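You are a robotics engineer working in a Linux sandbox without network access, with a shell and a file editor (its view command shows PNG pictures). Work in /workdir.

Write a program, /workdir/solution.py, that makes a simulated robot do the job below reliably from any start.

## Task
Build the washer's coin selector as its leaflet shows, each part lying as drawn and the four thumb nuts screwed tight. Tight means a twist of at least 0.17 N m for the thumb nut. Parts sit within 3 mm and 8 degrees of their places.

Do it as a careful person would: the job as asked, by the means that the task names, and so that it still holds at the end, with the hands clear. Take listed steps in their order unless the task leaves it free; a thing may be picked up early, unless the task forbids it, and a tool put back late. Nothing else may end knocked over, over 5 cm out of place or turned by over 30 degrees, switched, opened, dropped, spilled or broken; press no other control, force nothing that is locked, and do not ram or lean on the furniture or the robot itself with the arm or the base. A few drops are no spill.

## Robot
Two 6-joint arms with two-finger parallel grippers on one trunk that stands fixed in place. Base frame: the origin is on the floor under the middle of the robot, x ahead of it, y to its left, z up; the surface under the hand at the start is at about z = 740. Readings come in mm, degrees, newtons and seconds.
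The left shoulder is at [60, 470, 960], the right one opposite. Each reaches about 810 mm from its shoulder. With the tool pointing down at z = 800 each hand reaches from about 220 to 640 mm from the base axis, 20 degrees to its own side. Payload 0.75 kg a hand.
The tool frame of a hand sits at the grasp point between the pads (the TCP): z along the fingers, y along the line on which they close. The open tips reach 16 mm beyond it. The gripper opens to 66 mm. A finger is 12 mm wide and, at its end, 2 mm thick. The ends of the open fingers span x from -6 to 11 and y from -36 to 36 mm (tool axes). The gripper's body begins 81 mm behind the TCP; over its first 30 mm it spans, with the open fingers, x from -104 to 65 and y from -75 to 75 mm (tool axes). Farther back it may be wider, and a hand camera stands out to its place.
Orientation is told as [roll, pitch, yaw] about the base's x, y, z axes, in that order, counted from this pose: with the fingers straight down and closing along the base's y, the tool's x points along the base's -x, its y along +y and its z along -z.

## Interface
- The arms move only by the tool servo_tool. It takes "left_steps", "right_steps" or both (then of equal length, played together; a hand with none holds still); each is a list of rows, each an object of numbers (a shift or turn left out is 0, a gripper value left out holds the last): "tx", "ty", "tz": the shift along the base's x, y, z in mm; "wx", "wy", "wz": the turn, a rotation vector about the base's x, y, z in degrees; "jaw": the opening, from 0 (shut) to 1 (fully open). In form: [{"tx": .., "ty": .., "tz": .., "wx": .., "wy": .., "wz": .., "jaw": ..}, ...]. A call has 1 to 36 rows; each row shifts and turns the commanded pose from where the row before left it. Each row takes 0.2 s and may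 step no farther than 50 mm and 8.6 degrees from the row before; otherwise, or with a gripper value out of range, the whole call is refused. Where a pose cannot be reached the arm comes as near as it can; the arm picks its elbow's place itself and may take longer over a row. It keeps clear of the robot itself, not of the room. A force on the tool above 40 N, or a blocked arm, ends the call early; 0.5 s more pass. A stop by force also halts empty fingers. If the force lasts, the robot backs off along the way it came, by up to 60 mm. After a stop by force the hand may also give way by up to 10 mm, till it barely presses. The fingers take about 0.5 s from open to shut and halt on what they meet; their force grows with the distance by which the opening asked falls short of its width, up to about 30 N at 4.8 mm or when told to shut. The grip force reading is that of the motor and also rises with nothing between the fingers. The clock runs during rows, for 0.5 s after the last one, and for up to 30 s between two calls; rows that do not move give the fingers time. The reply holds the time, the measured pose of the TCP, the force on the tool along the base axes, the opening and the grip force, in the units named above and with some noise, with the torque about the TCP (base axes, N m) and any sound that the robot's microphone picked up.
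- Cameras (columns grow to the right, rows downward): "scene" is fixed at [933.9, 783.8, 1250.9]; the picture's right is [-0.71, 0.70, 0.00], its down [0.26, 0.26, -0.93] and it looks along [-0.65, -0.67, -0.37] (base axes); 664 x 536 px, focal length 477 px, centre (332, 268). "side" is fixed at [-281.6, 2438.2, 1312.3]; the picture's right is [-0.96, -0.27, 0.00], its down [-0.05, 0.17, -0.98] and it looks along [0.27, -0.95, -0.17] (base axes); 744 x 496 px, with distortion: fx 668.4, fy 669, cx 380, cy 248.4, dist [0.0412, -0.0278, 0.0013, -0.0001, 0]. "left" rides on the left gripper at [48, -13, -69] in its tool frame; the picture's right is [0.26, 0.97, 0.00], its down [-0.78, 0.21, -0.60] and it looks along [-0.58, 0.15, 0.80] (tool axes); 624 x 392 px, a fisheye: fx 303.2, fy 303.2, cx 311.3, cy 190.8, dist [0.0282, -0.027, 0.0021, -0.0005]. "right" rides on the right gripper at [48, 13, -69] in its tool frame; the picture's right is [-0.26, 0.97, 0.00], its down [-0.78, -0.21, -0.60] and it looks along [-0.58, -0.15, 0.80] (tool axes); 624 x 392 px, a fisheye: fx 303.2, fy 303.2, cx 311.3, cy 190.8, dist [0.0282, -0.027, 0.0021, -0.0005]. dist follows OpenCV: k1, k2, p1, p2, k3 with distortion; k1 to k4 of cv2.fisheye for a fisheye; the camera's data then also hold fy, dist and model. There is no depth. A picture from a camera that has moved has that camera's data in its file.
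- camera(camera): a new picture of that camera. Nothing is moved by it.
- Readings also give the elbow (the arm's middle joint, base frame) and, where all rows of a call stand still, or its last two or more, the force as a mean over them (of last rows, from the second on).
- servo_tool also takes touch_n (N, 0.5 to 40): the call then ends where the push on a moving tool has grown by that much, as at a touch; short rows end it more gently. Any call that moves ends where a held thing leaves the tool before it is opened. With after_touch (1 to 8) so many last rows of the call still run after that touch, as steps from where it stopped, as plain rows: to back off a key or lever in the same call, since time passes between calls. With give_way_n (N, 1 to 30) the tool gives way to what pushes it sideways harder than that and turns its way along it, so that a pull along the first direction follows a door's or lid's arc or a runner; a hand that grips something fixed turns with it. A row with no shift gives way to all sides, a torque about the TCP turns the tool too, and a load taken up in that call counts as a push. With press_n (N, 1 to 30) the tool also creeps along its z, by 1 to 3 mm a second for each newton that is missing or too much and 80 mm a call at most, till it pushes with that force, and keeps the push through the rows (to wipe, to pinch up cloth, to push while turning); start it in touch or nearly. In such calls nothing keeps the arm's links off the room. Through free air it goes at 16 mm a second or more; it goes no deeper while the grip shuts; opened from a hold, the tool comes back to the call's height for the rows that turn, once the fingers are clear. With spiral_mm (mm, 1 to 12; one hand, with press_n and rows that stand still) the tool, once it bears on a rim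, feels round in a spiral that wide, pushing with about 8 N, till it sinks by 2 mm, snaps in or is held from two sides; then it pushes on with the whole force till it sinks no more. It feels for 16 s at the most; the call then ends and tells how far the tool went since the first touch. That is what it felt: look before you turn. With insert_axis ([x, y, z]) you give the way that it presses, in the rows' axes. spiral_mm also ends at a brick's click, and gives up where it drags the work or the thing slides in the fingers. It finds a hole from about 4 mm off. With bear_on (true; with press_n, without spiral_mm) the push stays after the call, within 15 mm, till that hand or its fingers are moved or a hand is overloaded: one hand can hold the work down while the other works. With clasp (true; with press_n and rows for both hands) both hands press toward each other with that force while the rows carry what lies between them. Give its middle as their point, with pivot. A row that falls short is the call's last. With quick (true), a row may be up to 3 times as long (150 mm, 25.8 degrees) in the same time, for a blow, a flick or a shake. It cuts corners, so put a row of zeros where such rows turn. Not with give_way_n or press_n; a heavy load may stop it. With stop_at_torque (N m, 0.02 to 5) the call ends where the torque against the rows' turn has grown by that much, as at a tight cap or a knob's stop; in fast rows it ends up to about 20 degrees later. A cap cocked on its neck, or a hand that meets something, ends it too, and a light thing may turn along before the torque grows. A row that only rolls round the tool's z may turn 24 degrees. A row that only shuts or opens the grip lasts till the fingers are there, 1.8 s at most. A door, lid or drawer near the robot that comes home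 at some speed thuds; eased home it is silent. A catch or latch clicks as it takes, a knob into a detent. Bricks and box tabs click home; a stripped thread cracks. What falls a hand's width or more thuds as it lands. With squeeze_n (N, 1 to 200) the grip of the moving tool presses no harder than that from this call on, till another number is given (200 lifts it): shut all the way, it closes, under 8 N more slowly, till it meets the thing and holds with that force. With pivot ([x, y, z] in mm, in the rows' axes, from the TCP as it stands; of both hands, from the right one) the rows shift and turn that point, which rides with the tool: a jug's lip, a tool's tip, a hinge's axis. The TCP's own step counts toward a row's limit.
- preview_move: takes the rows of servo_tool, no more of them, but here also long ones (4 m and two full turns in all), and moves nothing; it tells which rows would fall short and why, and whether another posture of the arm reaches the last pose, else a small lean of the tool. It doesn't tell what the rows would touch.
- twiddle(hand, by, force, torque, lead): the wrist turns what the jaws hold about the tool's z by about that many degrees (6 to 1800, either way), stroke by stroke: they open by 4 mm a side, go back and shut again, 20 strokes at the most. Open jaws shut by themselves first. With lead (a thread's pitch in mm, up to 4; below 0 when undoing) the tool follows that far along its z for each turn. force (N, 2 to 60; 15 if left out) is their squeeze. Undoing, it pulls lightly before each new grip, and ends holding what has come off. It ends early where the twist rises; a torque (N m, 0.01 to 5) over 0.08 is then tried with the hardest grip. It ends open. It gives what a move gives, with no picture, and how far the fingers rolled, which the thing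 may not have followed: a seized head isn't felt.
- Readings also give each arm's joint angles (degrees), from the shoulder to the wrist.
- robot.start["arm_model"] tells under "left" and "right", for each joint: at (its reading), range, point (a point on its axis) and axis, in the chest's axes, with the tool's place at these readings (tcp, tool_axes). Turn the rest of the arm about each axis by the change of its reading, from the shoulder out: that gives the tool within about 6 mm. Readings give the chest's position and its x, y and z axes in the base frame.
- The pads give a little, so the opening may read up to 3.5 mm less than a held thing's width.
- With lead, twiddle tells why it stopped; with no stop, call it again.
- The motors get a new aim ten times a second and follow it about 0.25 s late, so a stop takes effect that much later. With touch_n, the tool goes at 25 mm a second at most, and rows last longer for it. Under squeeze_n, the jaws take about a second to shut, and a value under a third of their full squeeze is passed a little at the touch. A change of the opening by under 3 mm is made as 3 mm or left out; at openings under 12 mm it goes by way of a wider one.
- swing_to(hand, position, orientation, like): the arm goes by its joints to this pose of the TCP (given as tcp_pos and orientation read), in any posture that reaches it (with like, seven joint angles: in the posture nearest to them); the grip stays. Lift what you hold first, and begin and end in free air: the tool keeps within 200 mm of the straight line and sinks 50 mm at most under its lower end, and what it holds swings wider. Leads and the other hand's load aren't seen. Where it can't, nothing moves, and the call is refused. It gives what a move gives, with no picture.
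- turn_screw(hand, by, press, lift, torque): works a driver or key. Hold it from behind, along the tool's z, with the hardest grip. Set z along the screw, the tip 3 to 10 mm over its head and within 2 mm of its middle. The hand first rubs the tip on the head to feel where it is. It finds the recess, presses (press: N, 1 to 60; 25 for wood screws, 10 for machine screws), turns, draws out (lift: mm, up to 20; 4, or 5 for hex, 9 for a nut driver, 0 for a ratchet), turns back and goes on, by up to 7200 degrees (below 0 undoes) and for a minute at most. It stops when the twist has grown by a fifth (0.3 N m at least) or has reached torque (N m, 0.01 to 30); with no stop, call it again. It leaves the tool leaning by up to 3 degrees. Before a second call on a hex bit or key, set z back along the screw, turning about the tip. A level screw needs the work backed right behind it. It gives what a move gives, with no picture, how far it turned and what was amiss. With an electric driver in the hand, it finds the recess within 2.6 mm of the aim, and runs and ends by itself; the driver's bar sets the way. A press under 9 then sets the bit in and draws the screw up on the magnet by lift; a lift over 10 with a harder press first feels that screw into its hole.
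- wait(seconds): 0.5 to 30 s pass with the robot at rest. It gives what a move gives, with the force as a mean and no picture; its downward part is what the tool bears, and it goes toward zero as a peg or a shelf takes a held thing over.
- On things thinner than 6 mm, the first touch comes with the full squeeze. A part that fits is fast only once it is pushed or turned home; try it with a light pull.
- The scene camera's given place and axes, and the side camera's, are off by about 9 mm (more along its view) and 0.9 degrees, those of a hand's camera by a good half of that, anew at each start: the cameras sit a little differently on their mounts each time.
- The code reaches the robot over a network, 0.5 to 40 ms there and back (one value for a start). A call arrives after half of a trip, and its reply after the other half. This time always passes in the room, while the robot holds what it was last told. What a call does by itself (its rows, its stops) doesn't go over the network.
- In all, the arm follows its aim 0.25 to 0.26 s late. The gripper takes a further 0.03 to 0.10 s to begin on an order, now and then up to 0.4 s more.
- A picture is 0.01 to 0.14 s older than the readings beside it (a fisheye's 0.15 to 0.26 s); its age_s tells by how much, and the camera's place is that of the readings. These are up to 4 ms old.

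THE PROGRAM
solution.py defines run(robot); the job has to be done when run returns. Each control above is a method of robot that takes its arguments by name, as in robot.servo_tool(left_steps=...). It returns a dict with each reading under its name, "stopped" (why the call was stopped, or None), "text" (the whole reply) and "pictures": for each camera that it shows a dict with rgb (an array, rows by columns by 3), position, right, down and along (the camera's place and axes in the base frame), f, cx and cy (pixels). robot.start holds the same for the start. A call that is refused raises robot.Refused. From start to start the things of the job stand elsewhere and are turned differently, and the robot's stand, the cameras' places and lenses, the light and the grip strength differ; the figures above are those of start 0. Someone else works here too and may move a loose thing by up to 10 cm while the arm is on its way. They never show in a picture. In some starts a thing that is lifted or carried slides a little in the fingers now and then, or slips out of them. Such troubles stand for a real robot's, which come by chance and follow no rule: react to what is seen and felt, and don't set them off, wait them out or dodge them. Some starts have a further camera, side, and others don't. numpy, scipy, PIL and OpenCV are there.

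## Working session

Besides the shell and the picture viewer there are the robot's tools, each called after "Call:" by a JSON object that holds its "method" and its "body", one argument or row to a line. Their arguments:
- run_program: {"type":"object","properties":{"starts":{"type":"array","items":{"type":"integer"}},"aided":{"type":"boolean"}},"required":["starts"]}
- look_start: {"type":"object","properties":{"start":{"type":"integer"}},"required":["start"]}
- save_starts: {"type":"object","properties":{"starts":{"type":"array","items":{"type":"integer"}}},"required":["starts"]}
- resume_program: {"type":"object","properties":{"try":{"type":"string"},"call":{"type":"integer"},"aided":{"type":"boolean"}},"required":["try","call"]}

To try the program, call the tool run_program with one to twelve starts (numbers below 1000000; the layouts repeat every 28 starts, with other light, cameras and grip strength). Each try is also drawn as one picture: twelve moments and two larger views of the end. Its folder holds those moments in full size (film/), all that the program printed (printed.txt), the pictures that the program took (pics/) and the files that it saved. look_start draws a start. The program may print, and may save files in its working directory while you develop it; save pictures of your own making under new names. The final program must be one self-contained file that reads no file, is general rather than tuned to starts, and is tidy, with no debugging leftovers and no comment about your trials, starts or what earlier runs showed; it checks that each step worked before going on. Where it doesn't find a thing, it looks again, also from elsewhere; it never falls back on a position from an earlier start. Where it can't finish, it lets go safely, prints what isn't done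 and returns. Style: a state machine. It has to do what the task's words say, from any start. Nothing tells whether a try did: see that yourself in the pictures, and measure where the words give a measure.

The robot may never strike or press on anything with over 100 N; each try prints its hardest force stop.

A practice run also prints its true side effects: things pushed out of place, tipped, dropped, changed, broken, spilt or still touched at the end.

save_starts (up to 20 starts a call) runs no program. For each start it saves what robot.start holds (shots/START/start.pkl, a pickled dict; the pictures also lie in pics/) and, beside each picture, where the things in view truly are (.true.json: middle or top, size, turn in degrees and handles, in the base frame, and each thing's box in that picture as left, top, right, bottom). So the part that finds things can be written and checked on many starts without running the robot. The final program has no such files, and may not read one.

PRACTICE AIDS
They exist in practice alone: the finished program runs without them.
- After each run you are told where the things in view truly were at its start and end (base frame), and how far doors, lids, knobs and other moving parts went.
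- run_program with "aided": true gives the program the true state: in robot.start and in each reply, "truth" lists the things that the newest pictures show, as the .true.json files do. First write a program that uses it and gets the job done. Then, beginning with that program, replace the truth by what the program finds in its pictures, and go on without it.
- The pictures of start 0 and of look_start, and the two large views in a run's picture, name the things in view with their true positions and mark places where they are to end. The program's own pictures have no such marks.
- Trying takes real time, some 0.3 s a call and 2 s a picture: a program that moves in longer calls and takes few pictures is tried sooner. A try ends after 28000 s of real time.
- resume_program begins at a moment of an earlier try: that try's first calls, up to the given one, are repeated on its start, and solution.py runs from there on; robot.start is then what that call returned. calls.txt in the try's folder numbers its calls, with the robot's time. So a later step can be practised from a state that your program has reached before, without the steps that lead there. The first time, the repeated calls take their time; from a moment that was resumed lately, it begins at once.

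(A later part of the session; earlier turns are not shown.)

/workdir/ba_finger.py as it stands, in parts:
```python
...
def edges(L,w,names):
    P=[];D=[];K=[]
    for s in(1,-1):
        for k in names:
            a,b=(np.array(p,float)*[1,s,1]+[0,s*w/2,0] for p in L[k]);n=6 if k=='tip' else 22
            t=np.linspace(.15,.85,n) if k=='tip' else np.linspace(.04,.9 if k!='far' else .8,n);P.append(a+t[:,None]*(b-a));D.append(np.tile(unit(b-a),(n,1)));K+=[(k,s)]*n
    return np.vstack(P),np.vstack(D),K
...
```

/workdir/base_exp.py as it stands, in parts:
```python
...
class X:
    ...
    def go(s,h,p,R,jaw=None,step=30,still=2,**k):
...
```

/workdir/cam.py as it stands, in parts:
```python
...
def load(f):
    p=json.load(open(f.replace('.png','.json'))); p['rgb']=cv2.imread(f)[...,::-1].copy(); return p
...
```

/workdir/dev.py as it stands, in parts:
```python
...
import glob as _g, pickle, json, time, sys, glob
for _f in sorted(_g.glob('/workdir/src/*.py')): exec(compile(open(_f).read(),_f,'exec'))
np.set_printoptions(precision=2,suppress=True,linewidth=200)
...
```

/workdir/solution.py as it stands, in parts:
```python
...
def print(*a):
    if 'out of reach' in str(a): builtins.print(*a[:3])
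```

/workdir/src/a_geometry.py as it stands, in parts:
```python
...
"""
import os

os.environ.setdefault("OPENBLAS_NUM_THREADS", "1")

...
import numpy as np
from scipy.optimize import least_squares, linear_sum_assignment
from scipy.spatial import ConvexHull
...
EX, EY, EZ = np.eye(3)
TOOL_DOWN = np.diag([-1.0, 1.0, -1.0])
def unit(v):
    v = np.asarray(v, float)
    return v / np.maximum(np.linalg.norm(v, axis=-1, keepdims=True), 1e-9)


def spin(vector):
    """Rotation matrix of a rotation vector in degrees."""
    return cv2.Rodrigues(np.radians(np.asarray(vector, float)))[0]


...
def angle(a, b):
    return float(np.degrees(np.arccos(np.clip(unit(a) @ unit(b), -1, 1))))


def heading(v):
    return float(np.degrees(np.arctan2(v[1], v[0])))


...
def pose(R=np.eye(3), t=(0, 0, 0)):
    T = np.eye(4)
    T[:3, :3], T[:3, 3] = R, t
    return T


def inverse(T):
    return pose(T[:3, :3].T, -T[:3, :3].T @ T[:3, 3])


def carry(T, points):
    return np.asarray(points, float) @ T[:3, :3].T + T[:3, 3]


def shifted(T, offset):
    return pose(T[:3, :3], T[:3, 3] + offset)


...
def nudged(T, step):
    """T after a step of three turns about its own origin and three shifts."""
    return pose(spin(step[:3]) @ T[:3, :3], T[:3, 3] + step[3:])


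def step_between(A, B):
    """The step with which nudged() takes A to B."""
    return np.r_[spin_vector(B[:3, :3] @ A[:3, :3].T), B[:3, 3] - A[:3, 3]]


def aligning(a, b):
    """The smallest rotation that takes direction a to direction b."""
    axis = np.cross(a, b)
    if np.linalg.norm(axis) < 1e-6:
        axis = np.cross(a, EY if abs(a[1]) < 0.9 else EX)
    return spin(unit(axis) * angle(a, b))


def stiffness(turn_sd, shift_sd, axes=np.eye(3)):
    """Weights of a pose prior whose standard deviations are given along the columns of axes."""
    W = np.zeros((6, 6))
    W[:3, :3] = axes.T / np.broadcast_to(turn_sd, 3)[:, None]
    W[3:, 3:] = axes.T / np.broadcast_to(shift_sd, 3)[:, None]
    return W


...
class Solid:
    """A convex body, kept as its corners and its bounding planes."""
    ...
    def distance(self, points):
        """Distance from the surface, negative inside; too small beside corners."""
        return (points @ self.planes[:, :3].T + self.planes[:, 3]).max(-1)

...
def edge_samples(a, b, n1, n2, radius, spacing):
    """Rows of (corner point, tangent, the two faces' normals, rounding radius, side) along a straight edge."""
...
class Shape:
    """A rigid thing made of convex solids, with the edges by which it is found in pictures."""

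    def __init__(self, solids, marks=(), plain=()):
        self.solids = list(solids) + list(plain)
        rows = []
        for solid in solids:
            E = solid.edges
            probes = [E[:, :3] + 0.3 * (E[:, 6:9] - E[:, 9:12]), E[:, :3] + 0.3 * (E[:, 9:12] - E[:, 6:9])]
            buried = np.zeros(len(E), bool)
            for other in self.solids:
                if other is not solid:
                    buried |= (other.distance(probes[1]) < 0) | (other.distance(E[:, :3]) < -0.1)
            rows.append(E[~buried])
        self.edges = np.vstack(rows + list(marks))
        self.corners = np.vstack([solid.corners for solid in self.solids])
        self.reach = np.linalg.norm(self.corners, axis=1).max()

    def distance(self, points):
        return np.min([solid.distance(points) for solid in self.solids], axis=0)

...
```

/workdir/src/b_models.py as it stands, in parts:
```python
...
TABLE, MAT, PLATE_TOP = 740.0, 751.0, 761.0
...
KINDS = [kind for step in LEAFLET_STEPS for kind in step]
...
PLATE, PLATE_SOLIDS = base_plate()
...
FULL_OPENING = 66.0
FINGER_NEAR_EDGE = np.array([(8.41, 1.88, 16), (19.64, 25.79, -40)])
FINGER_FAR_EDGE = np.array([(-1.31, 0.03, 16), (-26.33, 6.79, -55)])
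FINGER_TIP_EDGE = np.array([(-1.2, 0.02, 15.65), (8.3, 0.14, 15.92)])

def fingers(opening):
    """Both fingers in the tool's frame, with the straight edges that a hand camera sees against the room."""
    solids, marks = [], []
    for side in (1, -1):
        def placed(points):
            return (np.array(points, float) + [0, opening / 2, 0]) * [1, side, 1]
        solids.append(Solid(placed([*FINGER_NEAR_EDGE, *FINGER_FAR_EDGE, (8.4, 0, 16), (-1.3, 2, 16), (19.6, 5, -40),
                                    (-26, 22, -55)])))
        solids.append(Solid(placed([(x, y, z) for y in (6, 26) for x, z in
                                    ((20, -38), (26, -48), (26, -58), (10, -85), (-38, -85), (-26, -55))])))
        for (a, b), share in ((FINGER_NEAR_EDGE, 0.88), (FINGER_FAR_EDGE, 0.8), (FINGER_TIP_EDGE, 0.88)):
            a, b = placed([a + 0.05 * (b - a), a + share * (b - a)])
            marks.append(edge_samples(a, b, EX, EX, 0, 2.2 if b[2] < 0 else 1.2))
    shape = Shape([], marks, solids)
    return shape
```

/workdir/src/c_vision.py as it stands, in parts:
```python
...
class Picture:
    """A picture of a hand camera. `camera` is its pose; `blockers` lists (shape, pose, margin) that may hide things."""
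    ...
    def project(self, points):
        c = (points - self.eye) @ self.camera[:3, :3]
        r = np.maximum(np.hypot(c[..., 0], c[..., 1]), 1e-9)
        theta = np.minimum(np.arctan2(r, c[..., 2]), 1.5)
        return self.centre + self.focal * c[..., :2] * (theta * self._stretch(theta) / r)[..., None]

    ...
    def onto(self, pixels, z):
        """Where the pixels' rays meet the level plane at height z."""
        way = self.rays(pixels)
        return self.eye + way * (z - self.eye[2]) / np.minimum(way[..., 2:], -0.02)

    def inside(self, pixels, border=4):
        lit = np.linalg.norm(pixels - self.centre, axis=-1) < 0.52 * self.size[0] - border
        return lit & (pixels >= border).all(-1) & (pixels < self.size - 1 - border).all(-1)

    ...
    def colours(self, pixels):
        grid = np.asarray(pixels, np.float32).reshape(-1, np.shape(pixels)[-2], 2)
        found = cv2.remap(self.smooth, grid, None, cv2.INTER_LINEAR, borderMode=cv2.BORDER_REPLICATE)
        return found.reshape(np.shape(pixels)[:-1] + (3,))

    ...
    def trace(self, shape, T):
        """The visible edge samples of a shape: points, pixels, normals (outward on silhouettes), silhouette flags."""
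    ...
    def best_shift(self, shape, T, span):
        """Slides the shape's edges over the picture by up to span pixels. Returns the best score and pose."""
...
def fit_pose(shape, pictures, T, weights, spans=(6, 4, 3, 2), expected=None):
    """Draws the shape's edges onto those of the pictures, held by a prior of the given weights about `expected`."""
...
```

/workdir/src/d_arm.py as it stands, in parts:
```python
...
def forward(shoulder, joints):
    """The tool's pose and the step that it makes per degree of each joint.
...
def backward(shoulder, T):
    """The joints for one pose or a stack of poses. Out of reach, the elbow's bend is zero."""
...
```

```bash
cd /workdir
python3 - <<'EOF'
s=open('/workdir/src/a_geometry.py').read()
s=s.replace("    def __init__(self, solids, marks=(), plain=()):\n        self.solids = list(solids) + list(plain)\n","    def __init__(self, solids, marks=(), plain=()):\n        self.solids = list(solids) + list(plain)\n")
s=s.replace("""        self.edges = np.vstack(rows + list(marks))
        self.corners = np.vstack([solid.corners for solid in self.solids])
""","""        self.edges = np.vstack(rows + list(marks) + [np.zeros((0, 14))])
        self.corners = np.vstack([solid.corners for solid in self.solids] or [self.edges[:, :3]])
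""")
s=s.replace("import os\n","import os\nfrom functools import lru_cache\n").replace("from scipy.optimize import least_squares, linear_sum_assignment","from scipy.optimize import linear_sum_assignment")
s=s.replace('''def aligning(''','''def lever(offset):
    """The matrix that turns a step of a body about one point into the same step about the point `offset` away."""
    A = np.eye(6)
    A[3:, :3] = np.radians(np.cross(np.eye(3), offset)).T
    return A


def aligning(''')
open('/workdir/src/a_geometry.py','w').write(s)
s=open('/workdir/src/b_models.py').read()
s=s[:s.index("def fingers(opening):")]+'''def on_finger(points, side, opening):
    return (np.array(points, float) + [0, opening / 2, 0]) * [1, side, 1]


@lru_cache(maxsize=None)
def fingers(opening):
    """Both fingers in the tool's frame, each as a blade and the thick root behind it."""
    blade = [*FINGER_NEAR_EDGE, *FINGER_FAR_EDGE, (8.4, 0, 16), (-1.3, 2, 16), (19.6, 5, -40), (-26, 22, -55)]
    root = [(x, y, z) for y in (6, 26) for x, z in ((20, -38), (26, -48), (26, -58), (10, -85), (-38, -85), (-26, -55))]
    return Shape([], plain=[Solid(on_finger(part, side, opening)) for side in (1, -1) for part in (blade, root)])


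def finger_edges(opening):
    """The straight edges of the fingers that a hand camera sees against the room."""
    marks = []
    for side in (1, -1):
        for (a, b), spacing in ((FINGER_NEAR_EDGE, 2.4), (FINGER_FAR_EDGE, 2.8), (FINGER_TIP_EDGE, 1.2)):
            marks.append(edge_samples(*on_finger([a + 0.05 * (b - a), a + 0.85 * (b - a)], side, opening), EX, EX, 0, spacing))
    return Shape([], marks)
'''
open('/workdir/src/b_models.py','w').write(s)
EOF
sed -i 's/^for _f in sorted/from scipy.optimize import least_squares\nfor _f in sorted/' dev.py
cat >> src/d_arm.py <<'EOF'


def reading_pose(reply, side):
    turn = Rotation.from_euler("xyz", reply[side + "_orientation"], degrees=True).as_matrix()
    return pose(turn @ TOOL_DOWN, reply[side + "_tcp_pos"])


def camera_pose(data):
    return pose(Rotation.from_matrix(np.array([data["right"], data["down"], data["along"]]).T).as_matrix(), data["position"])


class Arm:
    """One arm with its gripper and camera. Poses are those of the true fingers, as far as they are calibrated.

    Each joint sticks until its command leads it by its `slack`; `wound` tells, from -1 to 1, where in that dead
    band the command lies, and each move is aimed so as to take the slack up."""

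    SAG = np.array([0.0, -1.3, -0.3, 0.0, 0.0, 0.0])
    ROW_MM, ROW_DEGREES, ROWS = 45.0, 8.0, 36

    def __init__(self, robot, side):
        self.robot, self.side = robot, side
        self.sign = 1 if side == "left" else -1
        self.shoulder = np.array([60.0, 470.0 * self.sign, 960.0])
        self.offsets, self.flange = np.zeros(6), np.eye(4)
        self.given_mount = inverse(reading_pose(robot.start, side)) @ camera_pose(robot.start["pictures"][side])
        self.mount = self.given_mount
        self.slack, self.wound = np.array([0.15, 1.1, 0.5, 0.2, 0.2, 0.2]), np.zeros(6)
        self.held = None
        self.take_in(robot.start)

    def take_in(self, reply):
        self.reply = reply
        self.joints = backward(self.shoulder, reading_pose(reply, self.side))
        self.opening = float(reply[self.side + "_grip_width"])

    def pose_at(self, joints):
        return forward(self.shoulder, joints + self.offsets)[0] @ self.flange

    def joints_for(self, T):
        return backward(self.shoulder, T @ inverse(self.flange)) - self.offsets

    @property
    def tool(self):
        return self.pose_at(self.joints)

    def look(self, blockers=()):
        data = self.robot.camera(camera=self.side)["pictures"][self.side]
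        self.joints = backward(self.shoulder, camera_pose(data) @ inverse(self.given_mount))
        return self.picture(data, self.joints, self.opening, blockers)

    def picture(self, data, joints, opening, blockers=()):
        tool = self.pose_at(joints)
        picture = Picture(data, tool @ self.mount, [(fingers(round(opening)), tool, 1.0), *blockers])
        picture.arm, picture.data, picture.joints, picture.opening, picture.tool = self, data, joints, opening, tool
        return picture

    def rows_for(self, aims):
        """The rows that take the command through these joint values."""
        rows, last = [], forward(self.shoulder, self.joints + self.SAG + self.wound * self.slack)[0]
        for aim in aims:
            T = forward(self.shoulder, aim)[0]
            step = step_between(last, T)
            count = int(max(np.linalg.norm(step[:3]) / 8.5, np.linalg.norm(step[3:]) / 49)) + 1
            rows += [dict(zip(("wx", "wy", "wz", "tx", "ty", "tz"), (step / count).tolist())) for _ in range(count)]
            last = T
        return rows

    def aims_for(self, path):
        """The commands that bring the joints along this path, and the way each joint is wound at its end."""
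        aims, last, wound = [], self.joints, self.wound
        for joints in path:
            moves = np.abs(joints - last) > 0.03
            wound, last = np.where(moves, np.sign(joints - last), wound), np.where(moves, joints, last)
            aims.append(last + self.SAG + wound * self.slack)
        return aims, wound

    def servo(self, rows, **options):
        """Plays rows, in as many calls as they need. Returns why they were stopped, or None."""
        for first in range(0, len(rows), self.ROWS):
            self.take_in(self.robot.servo_tool(**{self.side + "_steps": rows[first:first + self.ROWS]}, **options))
            if self.reply["stopped"]:
                return self.reply["stopped"]
        return None

    def follow(self, path, opening=None, rest=1, **options):
        """Moves through free air along a path of joint readings."""
        aims, wound = self.aims_for(path)
        rows = self.rows_for(aims) + [{} for _ in range(rest)]
        if opening is not None:
            rows[0]["jaw"] = opening / FULL_OPENING
        before, was_wound = self.joints, self.wound
        stopped = self.servo(rows, **options)
        lead = (aims[-1] - self.SAG - self.joints) / self.slack
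        moved = (np.abs(self.joints - before) > 0.15) | (np.abs(np.array(path) - before).max(0) > 2)
        self.wound = np.zeros(6) if stopped else np.where(moved, np.sign(wound), np.clip(lead, -1, 1))
        turned_back = moved & (wound * was_wound < -0.9) & (len(path) < 8) & (np.abs(self.joints - before) < 6)
        if not stopped:
            self.slack *= np.where(turned_back, 1 + 0.1 * np.clip(lead * wound - 1, -1, 1), 1)
        note("follow", self.side, len(rows), "want", path[-1] - before, "miss", self.joints - path[-1], "mm", step_between(self.pose_at(path[-1]), self.tool)[3:], stopped or "")  #D
        return stopped

    def line(self, T, step_mm=15.0, start=None):
        """The joint path of a straight move to T."""
        start = self.tool if start is None else start
        step = step_between(start, T)
        count = int(max(np.linalg.norm(step[:3]) / self.ROW_DEGREES, np.linalg.norm(step[3:]) / step_mm)) + 1
        return [self.joints_for(nudged(start, step * (k + 1) / count)) for k in range(count)]

    def travel(self, T, floor, opening=None, step_mm=12.0):
        """Rises until the TCP is at the height `floor`, goes over by the joints, and comes straight down on T."""
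        start = self.tool
        ends = [shifted(end, EZ * max(0.0, floor - end[2, 3])) for end in (start, T)]
        a, b = (self.joints_for(end) for end in ends)
        span = np.abs(b - a)
        count = int(max(span[:3].max() / 4.2, span[3:].max() / 7.5, np.linalg.norm(ends[1][:3, 3] - ends[0][:3, 3]) / 40)) + 1
        path = self.line(ends[0], 20.0) if ends[0][2, 3] > start[2, 3] + 1 else []
        for k in range(count):
            between = self.pose_at(a + (b - a) * (k + 1) / count)
            path.append(self.joints_for(shifted(between, EZ * max(0.0, floor - between[2, 3]))))
        if ends[1][2, 3] > T[2, 3] + 1:
            path += self.line(T, step_mm, ends[1])
        return self.follow(path, opening)

    def settle(self, T, tolerance, tries=4):
        """Corrects the pose until the fingertips are within the tolerance of where they should be."""
        for _ in range(tries):
            if self.miss(T) < tolerance:
                break
            self.follow(self.line(T, 8.0))
        return self.miss(T) < tolerance

    def miss(self, T):
        """How far the fingertips are from their place, with an error in height counting half."""
        step = lever(14 * self.tool[:3, 2]) @ step_between(self.tool, T)
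        return float(np.linalg.norm(step * [0.2, 0.2, 0.3, 1, 1, 0.5]))

    def set_opening(self, opening, **options):
        return self.servo([{"jaw": float(np.clip(opening / FULL_OPENING, 0, 1))}], **options)
EOF
cat > src/e_calibration.py <<'EOF'


# ------------------------------------------------------------------------------------------------ calibration

def find_mount(arm, pictures):
    """Finds where the camera sits against the open fingers, from the mean of pictures with various backgrounds."""
    opening = pictures[0].opening
    mean = Picture({**pictures[0].data, "rgb": np.mean([p.rgb for p in pictures], axis=0)}, arm.given_mount)
    shape = finger_edges(opening)
    points, pixels, normals, _ = mean.trace(shape, np.eye(4))
    cores = mean.project(np.array([3, opening / 2 + 3, -5]) * np.c_[np.ones(len(points)), np.sign(points[:, 1]), np.ones(len(points))])
    outward = 4 * normals * np.sign(((pixels - cores) * normals).sum(1, keepdims=True))
    steps = np.arange(-19.5, 20, 1.5)
    offsets = np.stack(np.meshgrid(steps[3:-3], steps[3:-3], steps), -1).reshape(-1, 3)
    tried = mean.project(points[None, ::2] + offsets[:, None])
    outer, inner = (np.log(mean.colours(tried + k * outward[::2]).max(-1) + 25) for k in (1, -1))
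    best = offsets[np.clip(outer - inner, -0.7, 0.7).mean(1).argmax()]
    fit = fit_pose(shape, [mean], pose(t=best), stiffness(0.35, 6), (8, 6, 4, 3, 2), np.eye(4))
    note("mount", arm.side, step_between(np.eye(4), fit.T), fit.score)  #D
    if fit.score > 0.7:
        arm.mount = inverse(fit.T) @ arm.given_mount
    return fit.score > 0.7


class TopView:
    """A picture redrawn as seen from straight above, true to scale at height z. Rows run along x, columns along y."""

    def __init__(self, picture, z, mm, reach):
        centre = picture.onto(picture.centre + [0, -70], z)
        steps = np.arange(-reach, reach + mm / 2, mm)
        self.points = np.stack(np.meshgrid(centre[0] + steps, centre[1] + steps, [z], indexing="ij"), -1)[:, :, 0]
        pixels = picture.project(self.points)
        self.rgb = picture.colours(pixels)
        self.seen = picture.inside(pixels) & ~np.take(finger_mask(picture), np.ravel_multi_index(
            np.moveaxis(pixels.round().astype(int), -1, 0)[::-1], picture.rgb.shape[:2], mode="clip"))
        self.mm = mm


def finger_mask(picture):
    """True at the pixels that the fingers cover, with a margin."""
    mask = np.zeros(picture.rgb.shape[:2], np.uint8)
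    for solid in fingers(round(picture.opening)).solids:
        a, b = solid.corners[:, None, None], solid.corners[None, :, None]
        points = (a + (b - a) * np.linspace(0, 0.5, 4)[:, None]).reshape(-1, 3)
        hull = cv2.convexHull(picture.project(carry(picture.tool, points)).round().astype(np.int32))
        cv2.fillConvexPoly(mask, hull, 1)
    return cv2.dilate(mask, np.ones((9, 9))) > 0


def greenness(rgb):
    return (rgb[..., 1] - rgb[..., 0]) / (rgb[..., 1] + rgb[..., 0] + 20)


def guess_plate(picture):
    """The pose of the grey, plate-sized patch in the green mat, with a score from 0 to 1."""
    view = TopView(picture, PLATE_TOP, 4.0, 320)
    green = np.clip((greenness(view.rgb) - 0.02) / 0.06, 0, 1) * view.seen
    grey = np.clip(3.5 - 10 * np.ptp(view.rgb, axis=2) / (view.rgb.max(2) + 20), 0, 1) * (1 - green) * view.seen
    best = (0.0, np.eye(4))
    grid = np.stack(np.meshgrid(*[np.arange(-35, 36) * view.mm] * 2, [0], indexing="ij"), -1)[:, :, 0]
    for turn in range(-110, -69, 5):
        outside = (np.abs(grid @ spin(turn * EZ))[..., :2] - [97, 67]).max(-1)
        inner, outer = (((outside > low) & (outside < low + 18)).astype(np.float32) for low in (-20, 2))
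        shares = [cv2.filter2D(layer.astype(np.float32), -1, ring / ring.sum(), borderType=cv2.BORDER_CONSTANT)
                  for layer, ring in ((grey - green, inner), (green, outer))]
        score = np.minimum(*shares) + 0.5 * (shares[0] + shares[1])
        if score.max() / 2 > best[0]:
            best = (score.max() / 2, pose(spin(turn * EZ), view.points[np.unravel_index(score.argmax(), score.shape)]))
    return best


def search_plate(picture, guess, spread, tries):
    """Fits the plate from a rough guess, then from poses scattered round the best so far by `spread` mm."""
    random = np.random.default_rng(0)
    best = Fit(guess)
    for attempt in range(tries):
        scatter = random.normal(size=6) * spread * [0.3, 0.3, 0.3, 0.5, 0.5, 0.8] * (attempt > 0)
        start = picture.best_shift(PLATE, nudged(best.T if attempt % 2 else guess, scatter), int(2 * spread))[1]
        fit = fit_pose(PLATE, [picture], start, stiffness(3, 10), (12, 8, 6, 4, 3, 2))
        best = fit if fit.score > best.score else best
        if best.score > 0.5 and attempt >= 2:
            break
    return best


class Calibration:
    """Learns the plate's pose, and how the true joints and fingers of both arms differ from their readings, from
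    sightings of the plate."""

    ARM_SPREAD = [2.0] * 6 + [0.3] * 3 + [1.2] * 3
    NOISE = np.diag([0.08] * 3 + [0.25] * 3) ** 2

    def __init__(self, arms):
        self.arms, self.sightings, self.plate = arms, [], None
        self.state = np.zeros(6 + 12 * len(arms))
        self.prior = 1 / np.array([0.05, 0.05, 20, 100, 100, 1.0] + self.ARM_SPREAD * len(arms)) ** 2

    def count(self, arm):
        return sum(sighting[0] is arm for sighting in self.sightings)

    def add(self, picture, fit):
        if self.plate is None:
            self.plate = self.first_plate = pose(spin(heading(fit.T[:, 0]) * EZ), [*fit.T[:2, 3], PLATE_TOP])
        self.sightings.append((picture.arm, picture.joints, inverse(picture.tool) @ fit.T,
                               np.linalg.inv(fit.covariance + self.NOISE)))
        for _ in range(4 if self.count(picture.arm) < 4 else 1):
            self.improve()

    def improve(self):
        information, gradient = np.diag(self.prior), self.prior * self.state
        for arm, joints, plate_in_tool, weight in self.sightings:
            flange, slopes = forward(arm.shoulder, joints + arm.offsets)
            seen = flange @ arm.flange @ plate_in_tool
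            error = step_between(self.plate, seen)
            J, first = np.zeros((6, len(self.state))), 6 + 12 * self.arms.index(arm)
            J[:, :6] = -np.eye(6)
            J[:, first:first + 12] = lever(seen[:3, 3] - flange[:3, 3]) @ np.c_[slopes, np.kron(np.eye(2), flange[:3, :3])]
            if self.count(arm) > 4:
                weight = weight / (1 + error @ weight @ error / 30)
            information = information + J.T @ weight @ J
            gradient = gradient + J.T @ weight @ error
        self.state -= np.linalg.solve(information, gradient)
        self.plate = nudged(self.first_plate, self.state[:6])
        for arm, values in zip(self.arms, self.state[6:].reshape(-1, 12)):
            arm.offsets, arm.flange = values[:6], nudged(np.eye(4), values[6:])
EOF
cat > harness.py <<'EOF'


# ================================================================ development harness
import pickle, time, traceback
np.set_printoptions(precision=2, suppress=True, linewidth=220)
_log = []; _notes = []; _t0 = time.time(); _calls = [0]
def note(*a):
    line = f"[{_calls[0]}] " + " ".join(f"{x:.2f}" if isinstance(x, (float, np.floating)) else str(x) for x in a)
    if not _notes: _notes.append(open("notes.txt", "w"))
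    _notes[0].write(line + "\n"); _notes[0].flush()
def keep(tag, picture, items=()):
    _log.append(("keep", tag, _calls[0], picture.data.get("call"), picture.camera, picture.tool, picture.opening, [(getattr(k, "name", k), T) for k, T in items]))
class Spy:
    def __init__(self, robot): self._r = robot; self.start = robot.start; self.Refused = robot.Refused; self.truth = {}
    def __getattr__(self, name):
        f = getattr(self._r, name)
        def call(**k):
            r = f(**k); _calls[0] += 1
            q = {a: b for a, b in r.items() if a != "pictures"}
            for cam, p in (r.get("pictures") or {}).items():
                p["call"] = _calls[0]
                q["pic"] = {**p, "rgb": cv2.imencode(".jpg", p["rgb"], [cv2.IMWRITE_JPEG_QUALITY, 97, cv2.IMWRITE_JPEG_SAMPLING_FACTOR, cv2.IMWRITE_JPEG_SAMPLING_FACTOR_444])[1]}
            _log.append((name, _calls[0], k, q))
            extra = [l for l in r["text"].split("\n") if not l.startswith(("left_", "right_", "time_s", "chest", "head pan"))]
            if name != "camera" and (extra or r["stopped"]): note("   >>", name, " | ".join(extra)[:400])
            return r
        return call
_run = run
def run(robot):
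    try: _run(Spy(robot))
    except BaseException:
        note(traceback.format_exc()); print(traceback.format_exc()[-700:])
    finally:
        pickle.dump(_log, open("log.pkl", "wb")); print(f"calls {_calls[0]} real {time.time() - _t0:.0f} cpu {time.process_time():.0f}")
EOF
cat > build.py <<'EOF'
import glob,sys
src=''.join(open(f).read() for f in sorted(glob.glob('/workdir/src/*.py')))
if sys.argv[1:]==['final']: src=''.join(l for l in src.splitlines(True) if not l.rstrip().endswith('#D'))
else: src+=''.join('\n\n'+open(f).read() for f in sys.argv[1:])+open('/workdir/harness.py').read()
compile(src,'solution.py','exec');open('/workdir/solution.py','w').write(src);print(len(src.splitlines()),'lines')
EOF
cat >> dev.py <<'EOF'
def note(*a): print(*[f"{x:.2f}" if isinstance(x,(float,np.floating)) else x for x in a])
def keep(*a,**k): pass
class Run:
    def __init__(s,d):
        s.log=pickle.load(open(d+'/log.pkl','rb'));s.calls={e[1]:e for e in s.log if e[0]!='keep'};s.keeps=[e for e in s.log if e[0]=='keep']
    def data(s,n):
        p=dict(s.calls[n][3]['pic']);p['rgb']=cv2.imdecode(p['rgb'],1);return p
    def picture(s,k):
        p=Picture(s.data(k[3]),k[4],[(fingers(round(k[6])),k[5],1.)]);p.tool=k[5];p.opening=k[6];p.data=s.data(k[3]);return p
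    def items(s,k): return [(PLATE if n=='plate' else [q for q in KINDS if q.name==n][0].shape,T) for n,T in k[7]]
class Still:
    def __init__(s,n): s.start=pickle.load(open(f'/workdir/shots/{n}/start.pkl','rb'))
EOF
cat > t7.py <<'EOF'
from dev import *
for s in range(0,28):
    r=Still(s);out=[]
    for h in('left','right'):
        a=Arm(r,h);p=a.picture(r.start['pictures'][h],a.joints,a.opening);import builtins
        t=time.time();sc,T=guess_plate(p);t1=time.time();f=search_plate(p,T,8,12)
        out.append(f"{h} {sc:.2f} {T[:2,3].round()} {heading(T[:,0]):.0f} -> {f.score:.2f} {f.count} {f.T[:3,3].round()} {t1-t:.2f} {time.time()-t1:.2f}")
    print(s,*out)
EOF
python3 t7.py
```

```text
0 left 0.50 [490. -47.] -85 -> 0.55 498 [491. -50. 763.] 0.05 0.13 right 0.58 [478. -52.] -95 -> 0.59 650 [481. -50. 759.] 0.04 0.14
1 left 0.46 [491. -60.] -90 -> 0.59 459 [490. -62. 772.] 0.04 0.13 right 0.50 [490. -45.] -95 -> 0.56 503 [490. -45. 765.] 0.04 0.13
2 left 0.63 [465.  41.] -95 -> 0.64 600 [469.  42. 761.] 0.04 0.13 right 0.50 [491.  46.] -90 -> 0.56 570 [500.  47. 759.] 0.04 0.13
3 left 0.40 [492. -32.] -90 -> 0.57 429 [498. -40. 755.] 0.04 0.13 right 0.58 [481. -49.] -85 -> 0.55 626 [483. -47. 766.] 0.04 0.14
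4 left 0.61 [476. 102.] -90 -> 0.47 745 [478.  99. 762.] 0.04 0.49 right 0.49 [465. 111.] -90 -> 0.49 639 [460. 113. 778.] 0.04 0.45
5 left 0.61 [478.  51.] -95 -> 0.49 639 [483.  52. 757.] 0.04 0.47 right 0.37 [490.  43.] -90 -> 0.49 370 [513.  50. 733.] 0.04 0.37
6 left 0.44 [618. 281.] -100 -> 0.24 1033 [637. 277. 758.] 0.04 0.53 right 0.47 [519.  -7.] -95 -> 0.59 603 [524.  -4. 756.] 0.04 0.13
7 left 0.31 [412. 182.] -105 -> 0.15 1021 [439. 208. 761.] 0.04 0.53 right 0.36 [479.  69.] -85 -> 0.55 366 [476.  71. 767.] 0.04 0.11
8 left 0.42 [485.  55.] -100 -> 0.52 627 [473.  27. 763.] 0.04 0.24 right 0.60 [456.  62.] -90 -> 0.66 642 [461.  65. 750.] 0.04 0.14
9 left 0.67 [468.  46.] -90 -> 0.62 653 [474.  43. 754.] 0.04 0.14 right 0.37 [507.  11.] -80 -> 0.53 549 [496.  52. 767.] 0.04 0.36
10 left 0.59 [493. -54.] -90 -> 0.53 607 [492. -56. 771.] 0.04 0.13 right 0.49 [504. -72.] -90 -> 0.55 514 [509. -68. 758.] 0.04 0.13
11 left 0.52 [511.  50.] -90 -> 0.64 484 [506.  48. 777.] 0.04 0.13 right 0.35 [503.   4.] -70 -> 0.38 698 [482.  67. 760.] 0.04 0.42
12 left 0.44 [670. 354.] -90 -> 0.20 1013 [670. 276. 754.] 0.04 0.52 right 0.70 [471.  55.] -85 -> 0.65 712 [472.  54. 762.] 0.04 0.14
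13 left 0.64 [497.  60.] -90 -> 0.55 678 [500.  56. 756.] 0.04 0.14 right 0.39 [493.  20.] -95 -> 0.55 419 [501.  25. 752.] 0.04 0.12
14 left 0.53 [461. -64.] -95 -> 0.57 507 [466. -63. 757.] 0.04 0.12 right 0.58 [497. -54.] -95 -> 0.59 753 [495. -51. 764.] 0.04 0.14
15 left 0.45 [565. 199.] -90 -> 0.25 1001 [575. 204. 777.] 0.04 0.50 right 0.52 [499. -45.] -90 -> 0.55 683 [498. -38. 767.] 0.04 0.13
16 left 0.48 [696. 281.] -90 -> 0.16 1014 [676. 292. 767.] 0.04 0.53 right 0.42 [483.  69.] -85 -> 0.58 431 [481.  68. 770.] 0.04 0.12
17 left 0.64 [492.  47.] -90 -> 0.51 743 [495.  46. 754.] 0.04 0.14 right 0.43 [473.  61.] -90 -> 0.52 550 [468.  66. 769.] 0.04 0.13
18 left 0.36 [721. 325.] -90 -> 0.22 1043 [736. 348. 796.] 0.04 0.53 right 0.36 [514.  51.] -85 -> 0.60 348 [528.  50. 765.] 0.04 0.12
19 left 0.61 [484. -88.] -90 -> 0.53 679 [485. -92. 756.] 0.04 0.13 right 0.66 [452. -72.] -90 -> 0.63 736 [453. -73. 759.] 0.04 0.14
20 left 0.39 [ 492. -101.] -85 -> 0.67 412 [ 487. -100.  773.] 0.04 0.12 right 0.38 [479. -83.] -90 -> 0.65 926 [480. -81. 770.] 0.04 0.15
21 left 0.40 [546. 212.] -90 -> 0.25 1014 [548. 202. 761.] 0.04 0.52 right 0.57 [459. -22.] -85 -> 0.57 699 [467. -21. 754.] 0.04 0.13
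22 left 0.50 [ 487. -143.] -85 -> 0.55 623 [ 486. -152.  754.] 0.04 0.13 right 0.63 [ 504. -155.] -85 -> 0.59 664 [ 503. -155.  762.] 0.04 0.14
23 left 0.71 [436.  16.] -90 -> 0.60 807 [441.  14. 753.] 0.04 0.15 right 0.44 [426.   2.] -90 -> 0.59 915 [423.   7. 764.] 0.04 0.15
24 left 0.45 [651. 165.] -85 -> 0.18 998 [664. 131. 773.] 0.04 0.53 right 0.61 [495. -75.] -95 -> 0.52 688 [502. -72. 748.] 0.04 0.14
25 left 0.60 [461.   4.] -90 -> 0.52 824 [462.  -3. 752.] 0.04 0.15 right 0.62 [505.  -9.] -95 -> 0.54 788 [503.  -5. 762.] 0.04 0.15
26 left 0.38 [545. 337.] -95 -> 0.21 972 [536. 319. 758.] 0.04 0.52 right 0.41 [475.  60.] -95 -> 0.61 350 [476.  62. 772.] 0.04 0.11
27 left 0.71 [414.   1.] -100 -> 0.65 831 [419.  -4. 754.] 0.04 0.15 right 0.39 [ 655. -275.] -85 -> 0.21 1039 [ 694. -343.  779.] 0.04 0.54
```

```bash
cd /workdir; cat > src/f_world.py <<'EOF'


# ------------------------------------------------------------------------------------------------ what is where

class Thing:
    """A part at the pose T. `seat` is its pose on the plate once it has been fitted there."""

    def __init__(self, kind, T, score=0.0):
        self.kind, self.T, self.score, self.seat = kind, T, score, None


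@lru_cache(maxsize=None)
def cloud_of(shape_or_solid):
    """Points all over a shape, for finding how near the gripper comes to it."""
    solids = getattr(shape_or_solid, "solids", [shape_or_solid])
    rims = [solid.edges[:, :3] for solid in solids]
    return np.vstack(rims + [(rim[::2] + solid.middle) / 2 + (rim[::2] - solid.middle) * EZ / 2 for rim, solid in zip(rims, solids)])


def sheet_cloud(width, depth, z):
    return np.stack(np.meshgrid(np.linspace(-width / 2, width / 2, 25), np.linspace(-depth / 2, depth / 2, 18), [z]), -1).reshape(-1, 3)


PLATE_CLOUD = np.vstack([cloud_of(solid) for solid in PLATE_SOLIDS])
COVER_SHEET = sheet_cloud(194, 134, -7.0)


def body_cloud(kind):
    return np.r_[cloud_of(kind.shape), COVER_SHEET] if kind is COVER else cloud_of(kind.shape)


class World:
    def __init__(self, calibration):
        self.calibration, self.things, self.fixtures = calibration, [], []

    @property
    def plate(self):
        return self.calibration.plate

    def pose_of(self, thing):
        return thing.T if thing.seat is None else self.plate @ thing.seat

    def on_plate(self, points):
        return carry(inverse(self.plate), points)[..., :2]

    def mat_depth(self, points):
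        """How far inside the mat's border the points lie."""
        uv = self.on_plate(points)
        return np.minimum(uv - MAT_SIDES[0], MAT_SIDES[1] - uv).min(-1)

    def floor(self, points, margin=0.0):
        over_plate = (np.abs(self.on_plate(points)) < np.array([97, 67]) + margin).all(-1)
        return np.where(over_plate, PLATE_TOP, np.where(self.mat_depth(points) > -margin, MAT, TABLE))

    def cloud(self, near, reach, without=None):
        """Points on everything that stands within reach of a place."""
        parts = [carry(self.plate, PLATE_CLOUD), *self.fixtures]
        parts += [carry(self.pose_of(thing), body_cloud(thing.kind)) for thing in self.things if thing is not without]
        points = np.vstack(parts)
        return points[np.linalg.norm(points[:, :2] - near[:2], axis=1) < reach]

    def blockers(self, plate=None, without=None):
        """The parts that may hide the plate, as Picture takes them."""
        plate = self.plate if plate is None else plate
        return [(thing.kind.shape, plate @ thing.seat, 0.6) for thing in self.things
                if thing.seat is not None and thing is not without]
EOF
cat > src/g_plans.py <<'EOF'


# ------------------------------------------------------------------------------------------------ choosing a hold

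PAD = np.array([3.3, 0.0, 13.0])
HOVER = 40.0
NO_WAY = 1e3
GRIPPER_BODY = Solid([(x, y, z) for x in (-104, 65) for y in (-75, 75) for z in (-81, -150)])


def strain(arm, tools):
    """For a stack of tool poses: a cost that grows with their lean and as the arm nears its limits."""
    cost = (np.degrees(np.arccos(np.clip(-tools[..., 2, 2], -1, 1))) / 22) ** 2
    for rise in (0.0, HOVER):
        raised = tools.copy()
        raised[..., 2, 3] += rise
        _, dip, bend, roll, pitch, spin_ = np.moveaxis(arm.joints_for(raised), -1, 0)
        for margin, comfortable in ((-10.0 - dip, 6), (bend - 12, 18), (pitch - 17, 12), (120 - pitch, 8),
                                    (110 - np.abs(roll), 40), (168 - np.abs(spin_), 15)):
            cost = cost + np.where(margin < 0, NO_WAY, 1.5 * np.clip(1 - margin / comfortable, 0, 1) ** 2)
    return cost


def room(world, tool, opening, cloud):
    """How near the gripper comes to the cloud, the floor or the leaflet behind the mat; its body counts as wider."""
    hand = fingers(round(opening))
    local = carry(inverse(tool), cloud)
    corners, body = carry(tool, hand.corners), carry(tool, GRIPPER_BODY.corners)
    behind = world.on_plate(body)[:, 1] - 165 - 0.5 * (body[:, 2] - TABLE)
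    gaps = [(corners[:, 2] - world.floor(corners, 3)).min(), (body[:, 2] - world.floor(body, 40)).min() - 8, -behind.max()]
    if len(local):
        gaps += [hand.distance(local).min(), GRIPPER_BODY.distance(local).min() - 3]
    return float(min(gaps))


def crowding(gap):
    return NO_WAY if gap < 0.5 else 6 * max(0.0, 1 - gap / 4) ** 2


class Hold:
    """A grip with the tool's pose in the part's frame."""

    def __init__(self, grip, tool, cost):
        self.grip, self.tool, self.cost = grip, tool, cost


def holds_of(kind, T):
    """The ways to hold a part that lies at T: each level grip, from both sides, with several leans and depths."""
    holds, up = [], T[2, :3]
    for rank, grip in enumerate(kind.grips):
        if abs(grip.across @ up) > 0.6:
            continue
        down = unit(grip.across * (grip.across @ up) - up)
        for across in (grip.across, -grip.across):
            for lean in range(-50, 51, 5):
                z = spin(across * lean) @ down
                R = np.c_[np.cross(across, z), across, z]
                for lift, cost in ((0.0, 0.0), (2.0, 0.4), (4.0, 1.5)):
                    holds.append(Hold(grip, pose(R, grip.middle - lift * down - R @ PAD), cost + 0.3 * rank))
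    return holds


def spins_of(kind, T):
    """T, and for a round part that stands on an end the poses that look the same."""
    if kind.is_round and abs(T[2, 2]) > 0.7:
        return [T @ pose(spin(EZ * turn)) for turn in range(0, 360, 15)]
    return [T]


def rolled(tools, pivots, degrees):
    """Tool poses with their closing line tipped by `degrees` about the pivots."""
    axes = unit(np.cross(tools[..., :3, 1], EZ))
    R = Rotation.from_rotvec(axes.reshape(-1, 3) * degrees, degrees=True).as_matrix().reshape(axes.shape + (3,))
    result = tools.copy()
    result[..., :3, :3] = R @ tools[..., :3, :3]
    result[..., :3, 3] = np.einsum("...ij,...j->...i", R, tools[..., :3, 3] - pivots) + pivots
    return result


class Stance:
    """One end of a move: the part's pose, the tool's, and the opening with which the fingers come or go."""

    def __init__(self, part, tool, roll, opening, cost):
        self.part, self.tool, self.roll, self.opening, self.cost = part, tool, roll, opening, cost


class Site:
    """The costs of all holds at one end of a move, over the part's possible poses and some tipping of the tool."""

    def __init__(self, world, arm, thing, holds, poses, rolls, roll_cost, gaps):
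        self.world, self.holds, self.poses, self.rolls, self.gaps = world, holds, poses, rolls, gaps
        self.cloud = world.cloud(poses[0][:3, 3], 190, thing)
        tools = np.array(poses)[None] @ np.array([hold.tool for hold in holds])[:, None]
        pads = tools[..., :3, 3] + tools[..., :3, :3] @ PAD
        self.tools = np.stack([rolled(tools, pads, roll) for roll in rolls], 2)
        self.costs = np.full(self.tools.shape[:3], NO_WAY)
        upright = self.tools[..., 2, 2] < -0.62
        self.costs[upright] = strain(arm, self.tools[upright])
        self.costs += roll_cost * np.abs(rolls)
        self.least = self.costs.min((1, 2))

    def best(self, index, ceiling):
        """The cheapest stance for a hold once the room round the gripper is counted, if it costs under ceiling."""
        found = None
        for flat in np.argsort(self.costs[index], axis=None)[:10]:
            variant, roll = np.unravel_index(flat, self.costs[index].shape)
            cost, tool, width = self.costs[index, variant, roll], self.tools[index, variant, roll], self.holds[index].grip.width
            for extra, gap in enumerate(self.gaps):
                if cost + 0.7 * extra >= ceiling:
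                    break
                opening = min(width + gap, FULL_OPENING)
                total = cost + 0.7 * extra + crowding(room(self.world, tool, opening, self.cloud))
                if total < ceiling:
                    found, ceiling = Stance(self.poses[variant], tool, self.rolls[roll], opening, total), total
        return found


class Move:
    def __init__(self, arm, hold, pick, place):
        self.arm, self.hold, self.pick, self.place = arm, hold, pick, place
        self.cost = hold.cost + pick.cost + place.cost


def fits_part(kind, hold):
    """Whether the fingers can shut on the grip without meeting the rest of the part first."""
    return fingers(round(hold.grip.width + 2)).distance(carry(inverse(hold.tool), body_cloud(kind))).min() > 0.4


def plan_move(world, arm, thing, T, goals, ceiling=40.0):
    """The cheapest way for this arm to take the thing from T to one of the goal poses, or None."""
    kind = thing.kind
    holds = holds_of(kind, T)
    if not holds:
        return None
    goals = [spun for goal in goals for twin in kind.twins for spun in spins_of(kind, goal @ twin)]
    tipping = [0] if kind.is_round else [0, -4, 4, -8, 8, -12, 12]
    source = Site(world, arm, thing, holds, spins_of(kind, T), tipping, 0.4, (18, 13, 9))
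    target = Site(world, arm, thing, holds, goals, tipping, 1.5, (8, 5))
    least = source.least + target.least + [hold.cost for hold in holds]
    best = None
    for index in np.argsort(least)[:120]:
        hold = holds[index]
        if least[index] >= ceiling:
            break
        if fits_part(kind, hold):
            place = target.best(index, ceiling - hold.cost - source.least[index])
            pick = place and source.best(index, ceiling - hold.cost - place.cost)
            if pick:
                best = Move(arm, hold, pick, place)
                ceiling = best.cost
    return best
EOF
cat > tr.py <<'EOF'
from dev import *
NAMES={'long coin ramp':LONG_RAMP,'short coin ramp':SHORT_RAMP,'parting wedge':PARTING_WEDGE,'brake magnet':MAGNET,'gauge roller':ROLLER,'cover spacer':SPACER,'bounce anvil':ANVIL,'thumb nut':NUT,'coin cradle':CRADLE,'return lever':LEVER,'counting switch':SWITCH,'selector cover':COVER}
def truth(s):
    T={}
    for f in glob.glob(f'/workdir/shots/{s%28}/pics/*.true.json'):
        for t in json.load(open(f))['things']: T[(t['name'],tuple(t['centre']))]=t
    return list(T.values())
def mkworld(s):
    r=Still(s);arms=[Arm(r,h) for h in('left','right')];w=World(Calibration(arms))
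    for t in truth(s):
        th=Thing(NAMES[t['name']],pose(spin(EZ*t['yaw']),t['centre']));th.tilt=t['tilt'];w.things.append(th)
    c=[t for t in w.things if t.kind is COVER][0].T[:3,3];w.calibration.plate=pose(spin(-90*EZ),[c[0]-50,c[1]-275,761])
    return w,arms
EOF
cat > t8.py <<'EOF'
from tr import *
print(json.dumps(truth(1)[:3]))
for s in map(int,sys.argv[1:]):
    w,arms=mkworld(s);print('==',s,w.plate[:2,3]);t0=time.time()
    for k in KINDS:
        seats=list(k.seats)
        for th in [t for t in w.things if t.kind is k]:
            st=seats.pop(0);t=time.time();ms=[plan_move(w,a,th,th.T,[w.plate@st]) for a in arms];ms=[m for m in ms if m];m=min(ms,key=lambda m:m.cost) if ms else None
            if m: print(f"{k.name:10s} {m.arm.side:5s} cost {m.cost:.1f} w {m.hold.grip.width} hc {m.hold.cost:.1f} pick {m.pick.cost:.1f} o{m.pick.opening} r{m.pick.roll} place {m.place.cost:.1f} o{m.place.opening} r{m.place.roll} lean {angle(m.place.tool[:3,2],-EZ):.0f}",m.arm.joints_for(m.place.tool).round(),f'{time.time()-t:.2f}')
            else: print(k.name,'none',th.T[:3,3],f'{time.time()-t:.2f}')
            th.seat=st
EOF
python3 t8.py 25 6
```

```text
[{"name": "long coin ramp", "centre": [315.0, -103.0, 758.0], "size": [68.0, 12.0, 14.0], "yaw": -119.0, "tilt": 0, "foot_top_z": [751.0, 765.0], "box": [72, -30, 148, 41]}, {"name": "short coin ramp", "centre": [504.0, -467.0, 758.0], "size": [48.0, 12.0, 14.0], "yaw": 173.0, "tilt": 0, "foot_top_z": [751.0, 765.0], "box": [-28, 129, -25, 140]}, {"name": "parting wedge", "centre": [585.0, 24.0, 758.0], "size": [26.0, 24.0, 14.0], "yaw": -28.0, "tilt": 0, "foot_top_z": [751.0, 765.0], "box": [183, 201, 204, 221]}]
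== 25 [490.   0.]
roller     right cost 1.3 w 18 hc 0.4 pick 0.5 o36 r0 place 0.5 o26 r0 lean 15 [ 43. -18.  32.   0.  60.  -2.] 0.06
short ramp right cost 0.5 w 48 hc 0.3 pick 0.1 o66 r0 place 0.1 o56 r0 lean 5 [  47.  -18.   32.   -3.   71. -150.] 0.03
long ramp  left  cost 4.3 w 12 hc 0.4 pick 1.5 o30 r0 place 2.4 o20 r0 lean 25 [ -36.  -12.   24.  -25.   70. -105.] 0.10
anvil      right cost 1.5 w 14 hc 1.5 pick 0.0 o32 r0 place 0.0 o22 r0 lean 0 [  41.  -17.   29.    0.   78. -139.] 0.15
magnet     right cost 5.3 w 16 hc 0.4 pick 1.3 o34 r0 place 3.6 o24 r0 lean 25 [ 44. -16.  32.   1.  49.  -2.] 0.65
wedge      right cost 2.0 w 24 hc 1.5 pick 0.1 o42 r0 place 0.4 o32 r0 lean 5 [ 49. -15.  26.   3.  75. 139.] 0.06
switch     right cost 0.3 w 16 hc 0.3 pick 0.0 o34 r0 place 0.0 o24 r0 lean 0 [ 48. -21.  39.   0.  72. -42.] 0.04
lever      right cost 9.1 w 15 hc 1.8 pick 2.7 o33 r0 place 4.5 o23 r0 lean 35 [ 45. -10.  24.  30.  55. -58.] 0.12
cradle     left  cost 1.8 w 36 hc 0.7 pick 0.8 o54 r0 place 0.2 o44 r0 lean 10 [-50. -17.  30.   8.  71. -52.] 0.41
spacer     left  cost 0.4 w 14 hc 0.0 pick 0.2 o32 r0 place 0.2 o22 r0 lean 10 [-40. -18.  32.   5.  67. 153.] 0.07
spacer     left  cost 11.6 w 14 hc 1.5 pick 4.5 o32 r0 place 5.6 o22 r0 lean 45 [-50. -11.  28.   7.  28. -10.] 0.58
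spacer     left  cost 0.0 w 14 hc 0.0 pick 0.0 o32 r0 place 0.0 o22 r0 lean 0 [-46. -29.  55.   0.  65. 134.] 0.03
spacer     left  cost 3.0 w 14 hc 0.0 pick 1.5 o32 r0 place 1.5 o22 r0 lean 25 [ -53.  -16.   32.  -12.   51. -152.] 0.05
cover      left  cost 1.7 w 12 hc 0.0 pick 0.8 o30 r0 place 0.8 o20 r0 lean 20 [ -43.  -18.   31.  -16.   65. -127.] 0.02
nut        left  cost 0.4 w 25 hc 0.0 pick 0.2 o43 r0 place 0.2 o33 r0 lean 10 [-40. -19.  31.   5.  69. 153.] 0.04
nut        left  cost 9.2 w 25 hc 0.4 pick 4.2 o43 r0 place 4.6 o33 r0 lean 45 [-50. -13.  29.   7.  29. -10.] 0.05
== 6 [540.   0.]
roller     right cost 3.0 w 18 hc 0.4 pick 1.3 o36 r0 place 1.3 o26 r0 lean 25 [ 40. -16.  31.   3.  50.  -6.] 0.07
short ramp right cost 1.6 w 48 hc 0.7 pick 0.5 o66 r0 place 0.5 o56 r0 lean 15 [  45.  -16.   30.   -8.   63. -150.] 0.03
long ramp  right cost 21.9 w 12 hc 1.5 pick 3.3 o30 r0 place 17.1 o20 r-8 lean 41 [ 40. -10.  26.  27.  40. -54.] 0.08
anvil      right cost 3.0 w 14 hc 1.5 pick 0.5 o32 r0 place 1.1 o22 r0 lean 15 [  42.  -18.   32.  -11.   65. -134.] 0.12
magnet     right cost 8.7 w 16 hc 0.4 pick 2.6 o34 r0 place 5.7 o24 r0 lean 35 [ 40. -13.  28.   4.  40.  -7.] 0.36
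wedge      right cost 4.4 w 24 hc 1.5 pick 0.8 o42 r0 place 2.0 o32 r0 lean 20 [ 42. -16.  30.  16.  63. 127.] 0.06
switch     right cost 0.7 w 16 hc 0.3 pick 0.1 o34 r0 place 0.3 o24 r0 lean 5 [ 42. -15.  27.   4.  75. 132.] 0.03
lever none [ 351. -301.  758.] 0.04
cradle     right cost 9.7 w 8 hc 1.5 pick 2.5 o26 r0 place 5.6 o16 r0 lean 35 [ 38. -12.  26.  33.  57. -65.] 0.10
spacer     left  cost 2.1 w 14 hc 0.0 pick 0.9 o32 r0 place 1.2 o22 r0 lean 20 [-39. -14.  28.   9.  59. 153.] 0.06
spacer none [565. 120. 759.] 0.02
spacer     left  cost 0.0 w 14 hc 0.0 pick 0.0 o32 r0 place 0.0 o22 r0 lean 0 [-42. -21.  37.   0.  73. 138.] 0.02
spacer     left  cost 6.5 w 14 hc 0.4 pick 2.5 o32 r0 place 3.6 o22 r0 lean 35 [-48. -12.  26. -21.  46.  38.] 0.08
cover      left  cost 5.7 w 12 hc 0.0 pick 2.5 o30 r0 place 3.2 o20 r0 lean 35 [ -36.  -13.   25.  -33.   60. -114.] 0.02
nut        left  cost 2.0 w 25 hc 0.0 pick 0.9 o43 r0 place 1.1 o33 r0 lean 20 [-39. -16.  27.   9.  61. 153.] 0.07
nut none [642.  67. 757.] 0.02
```

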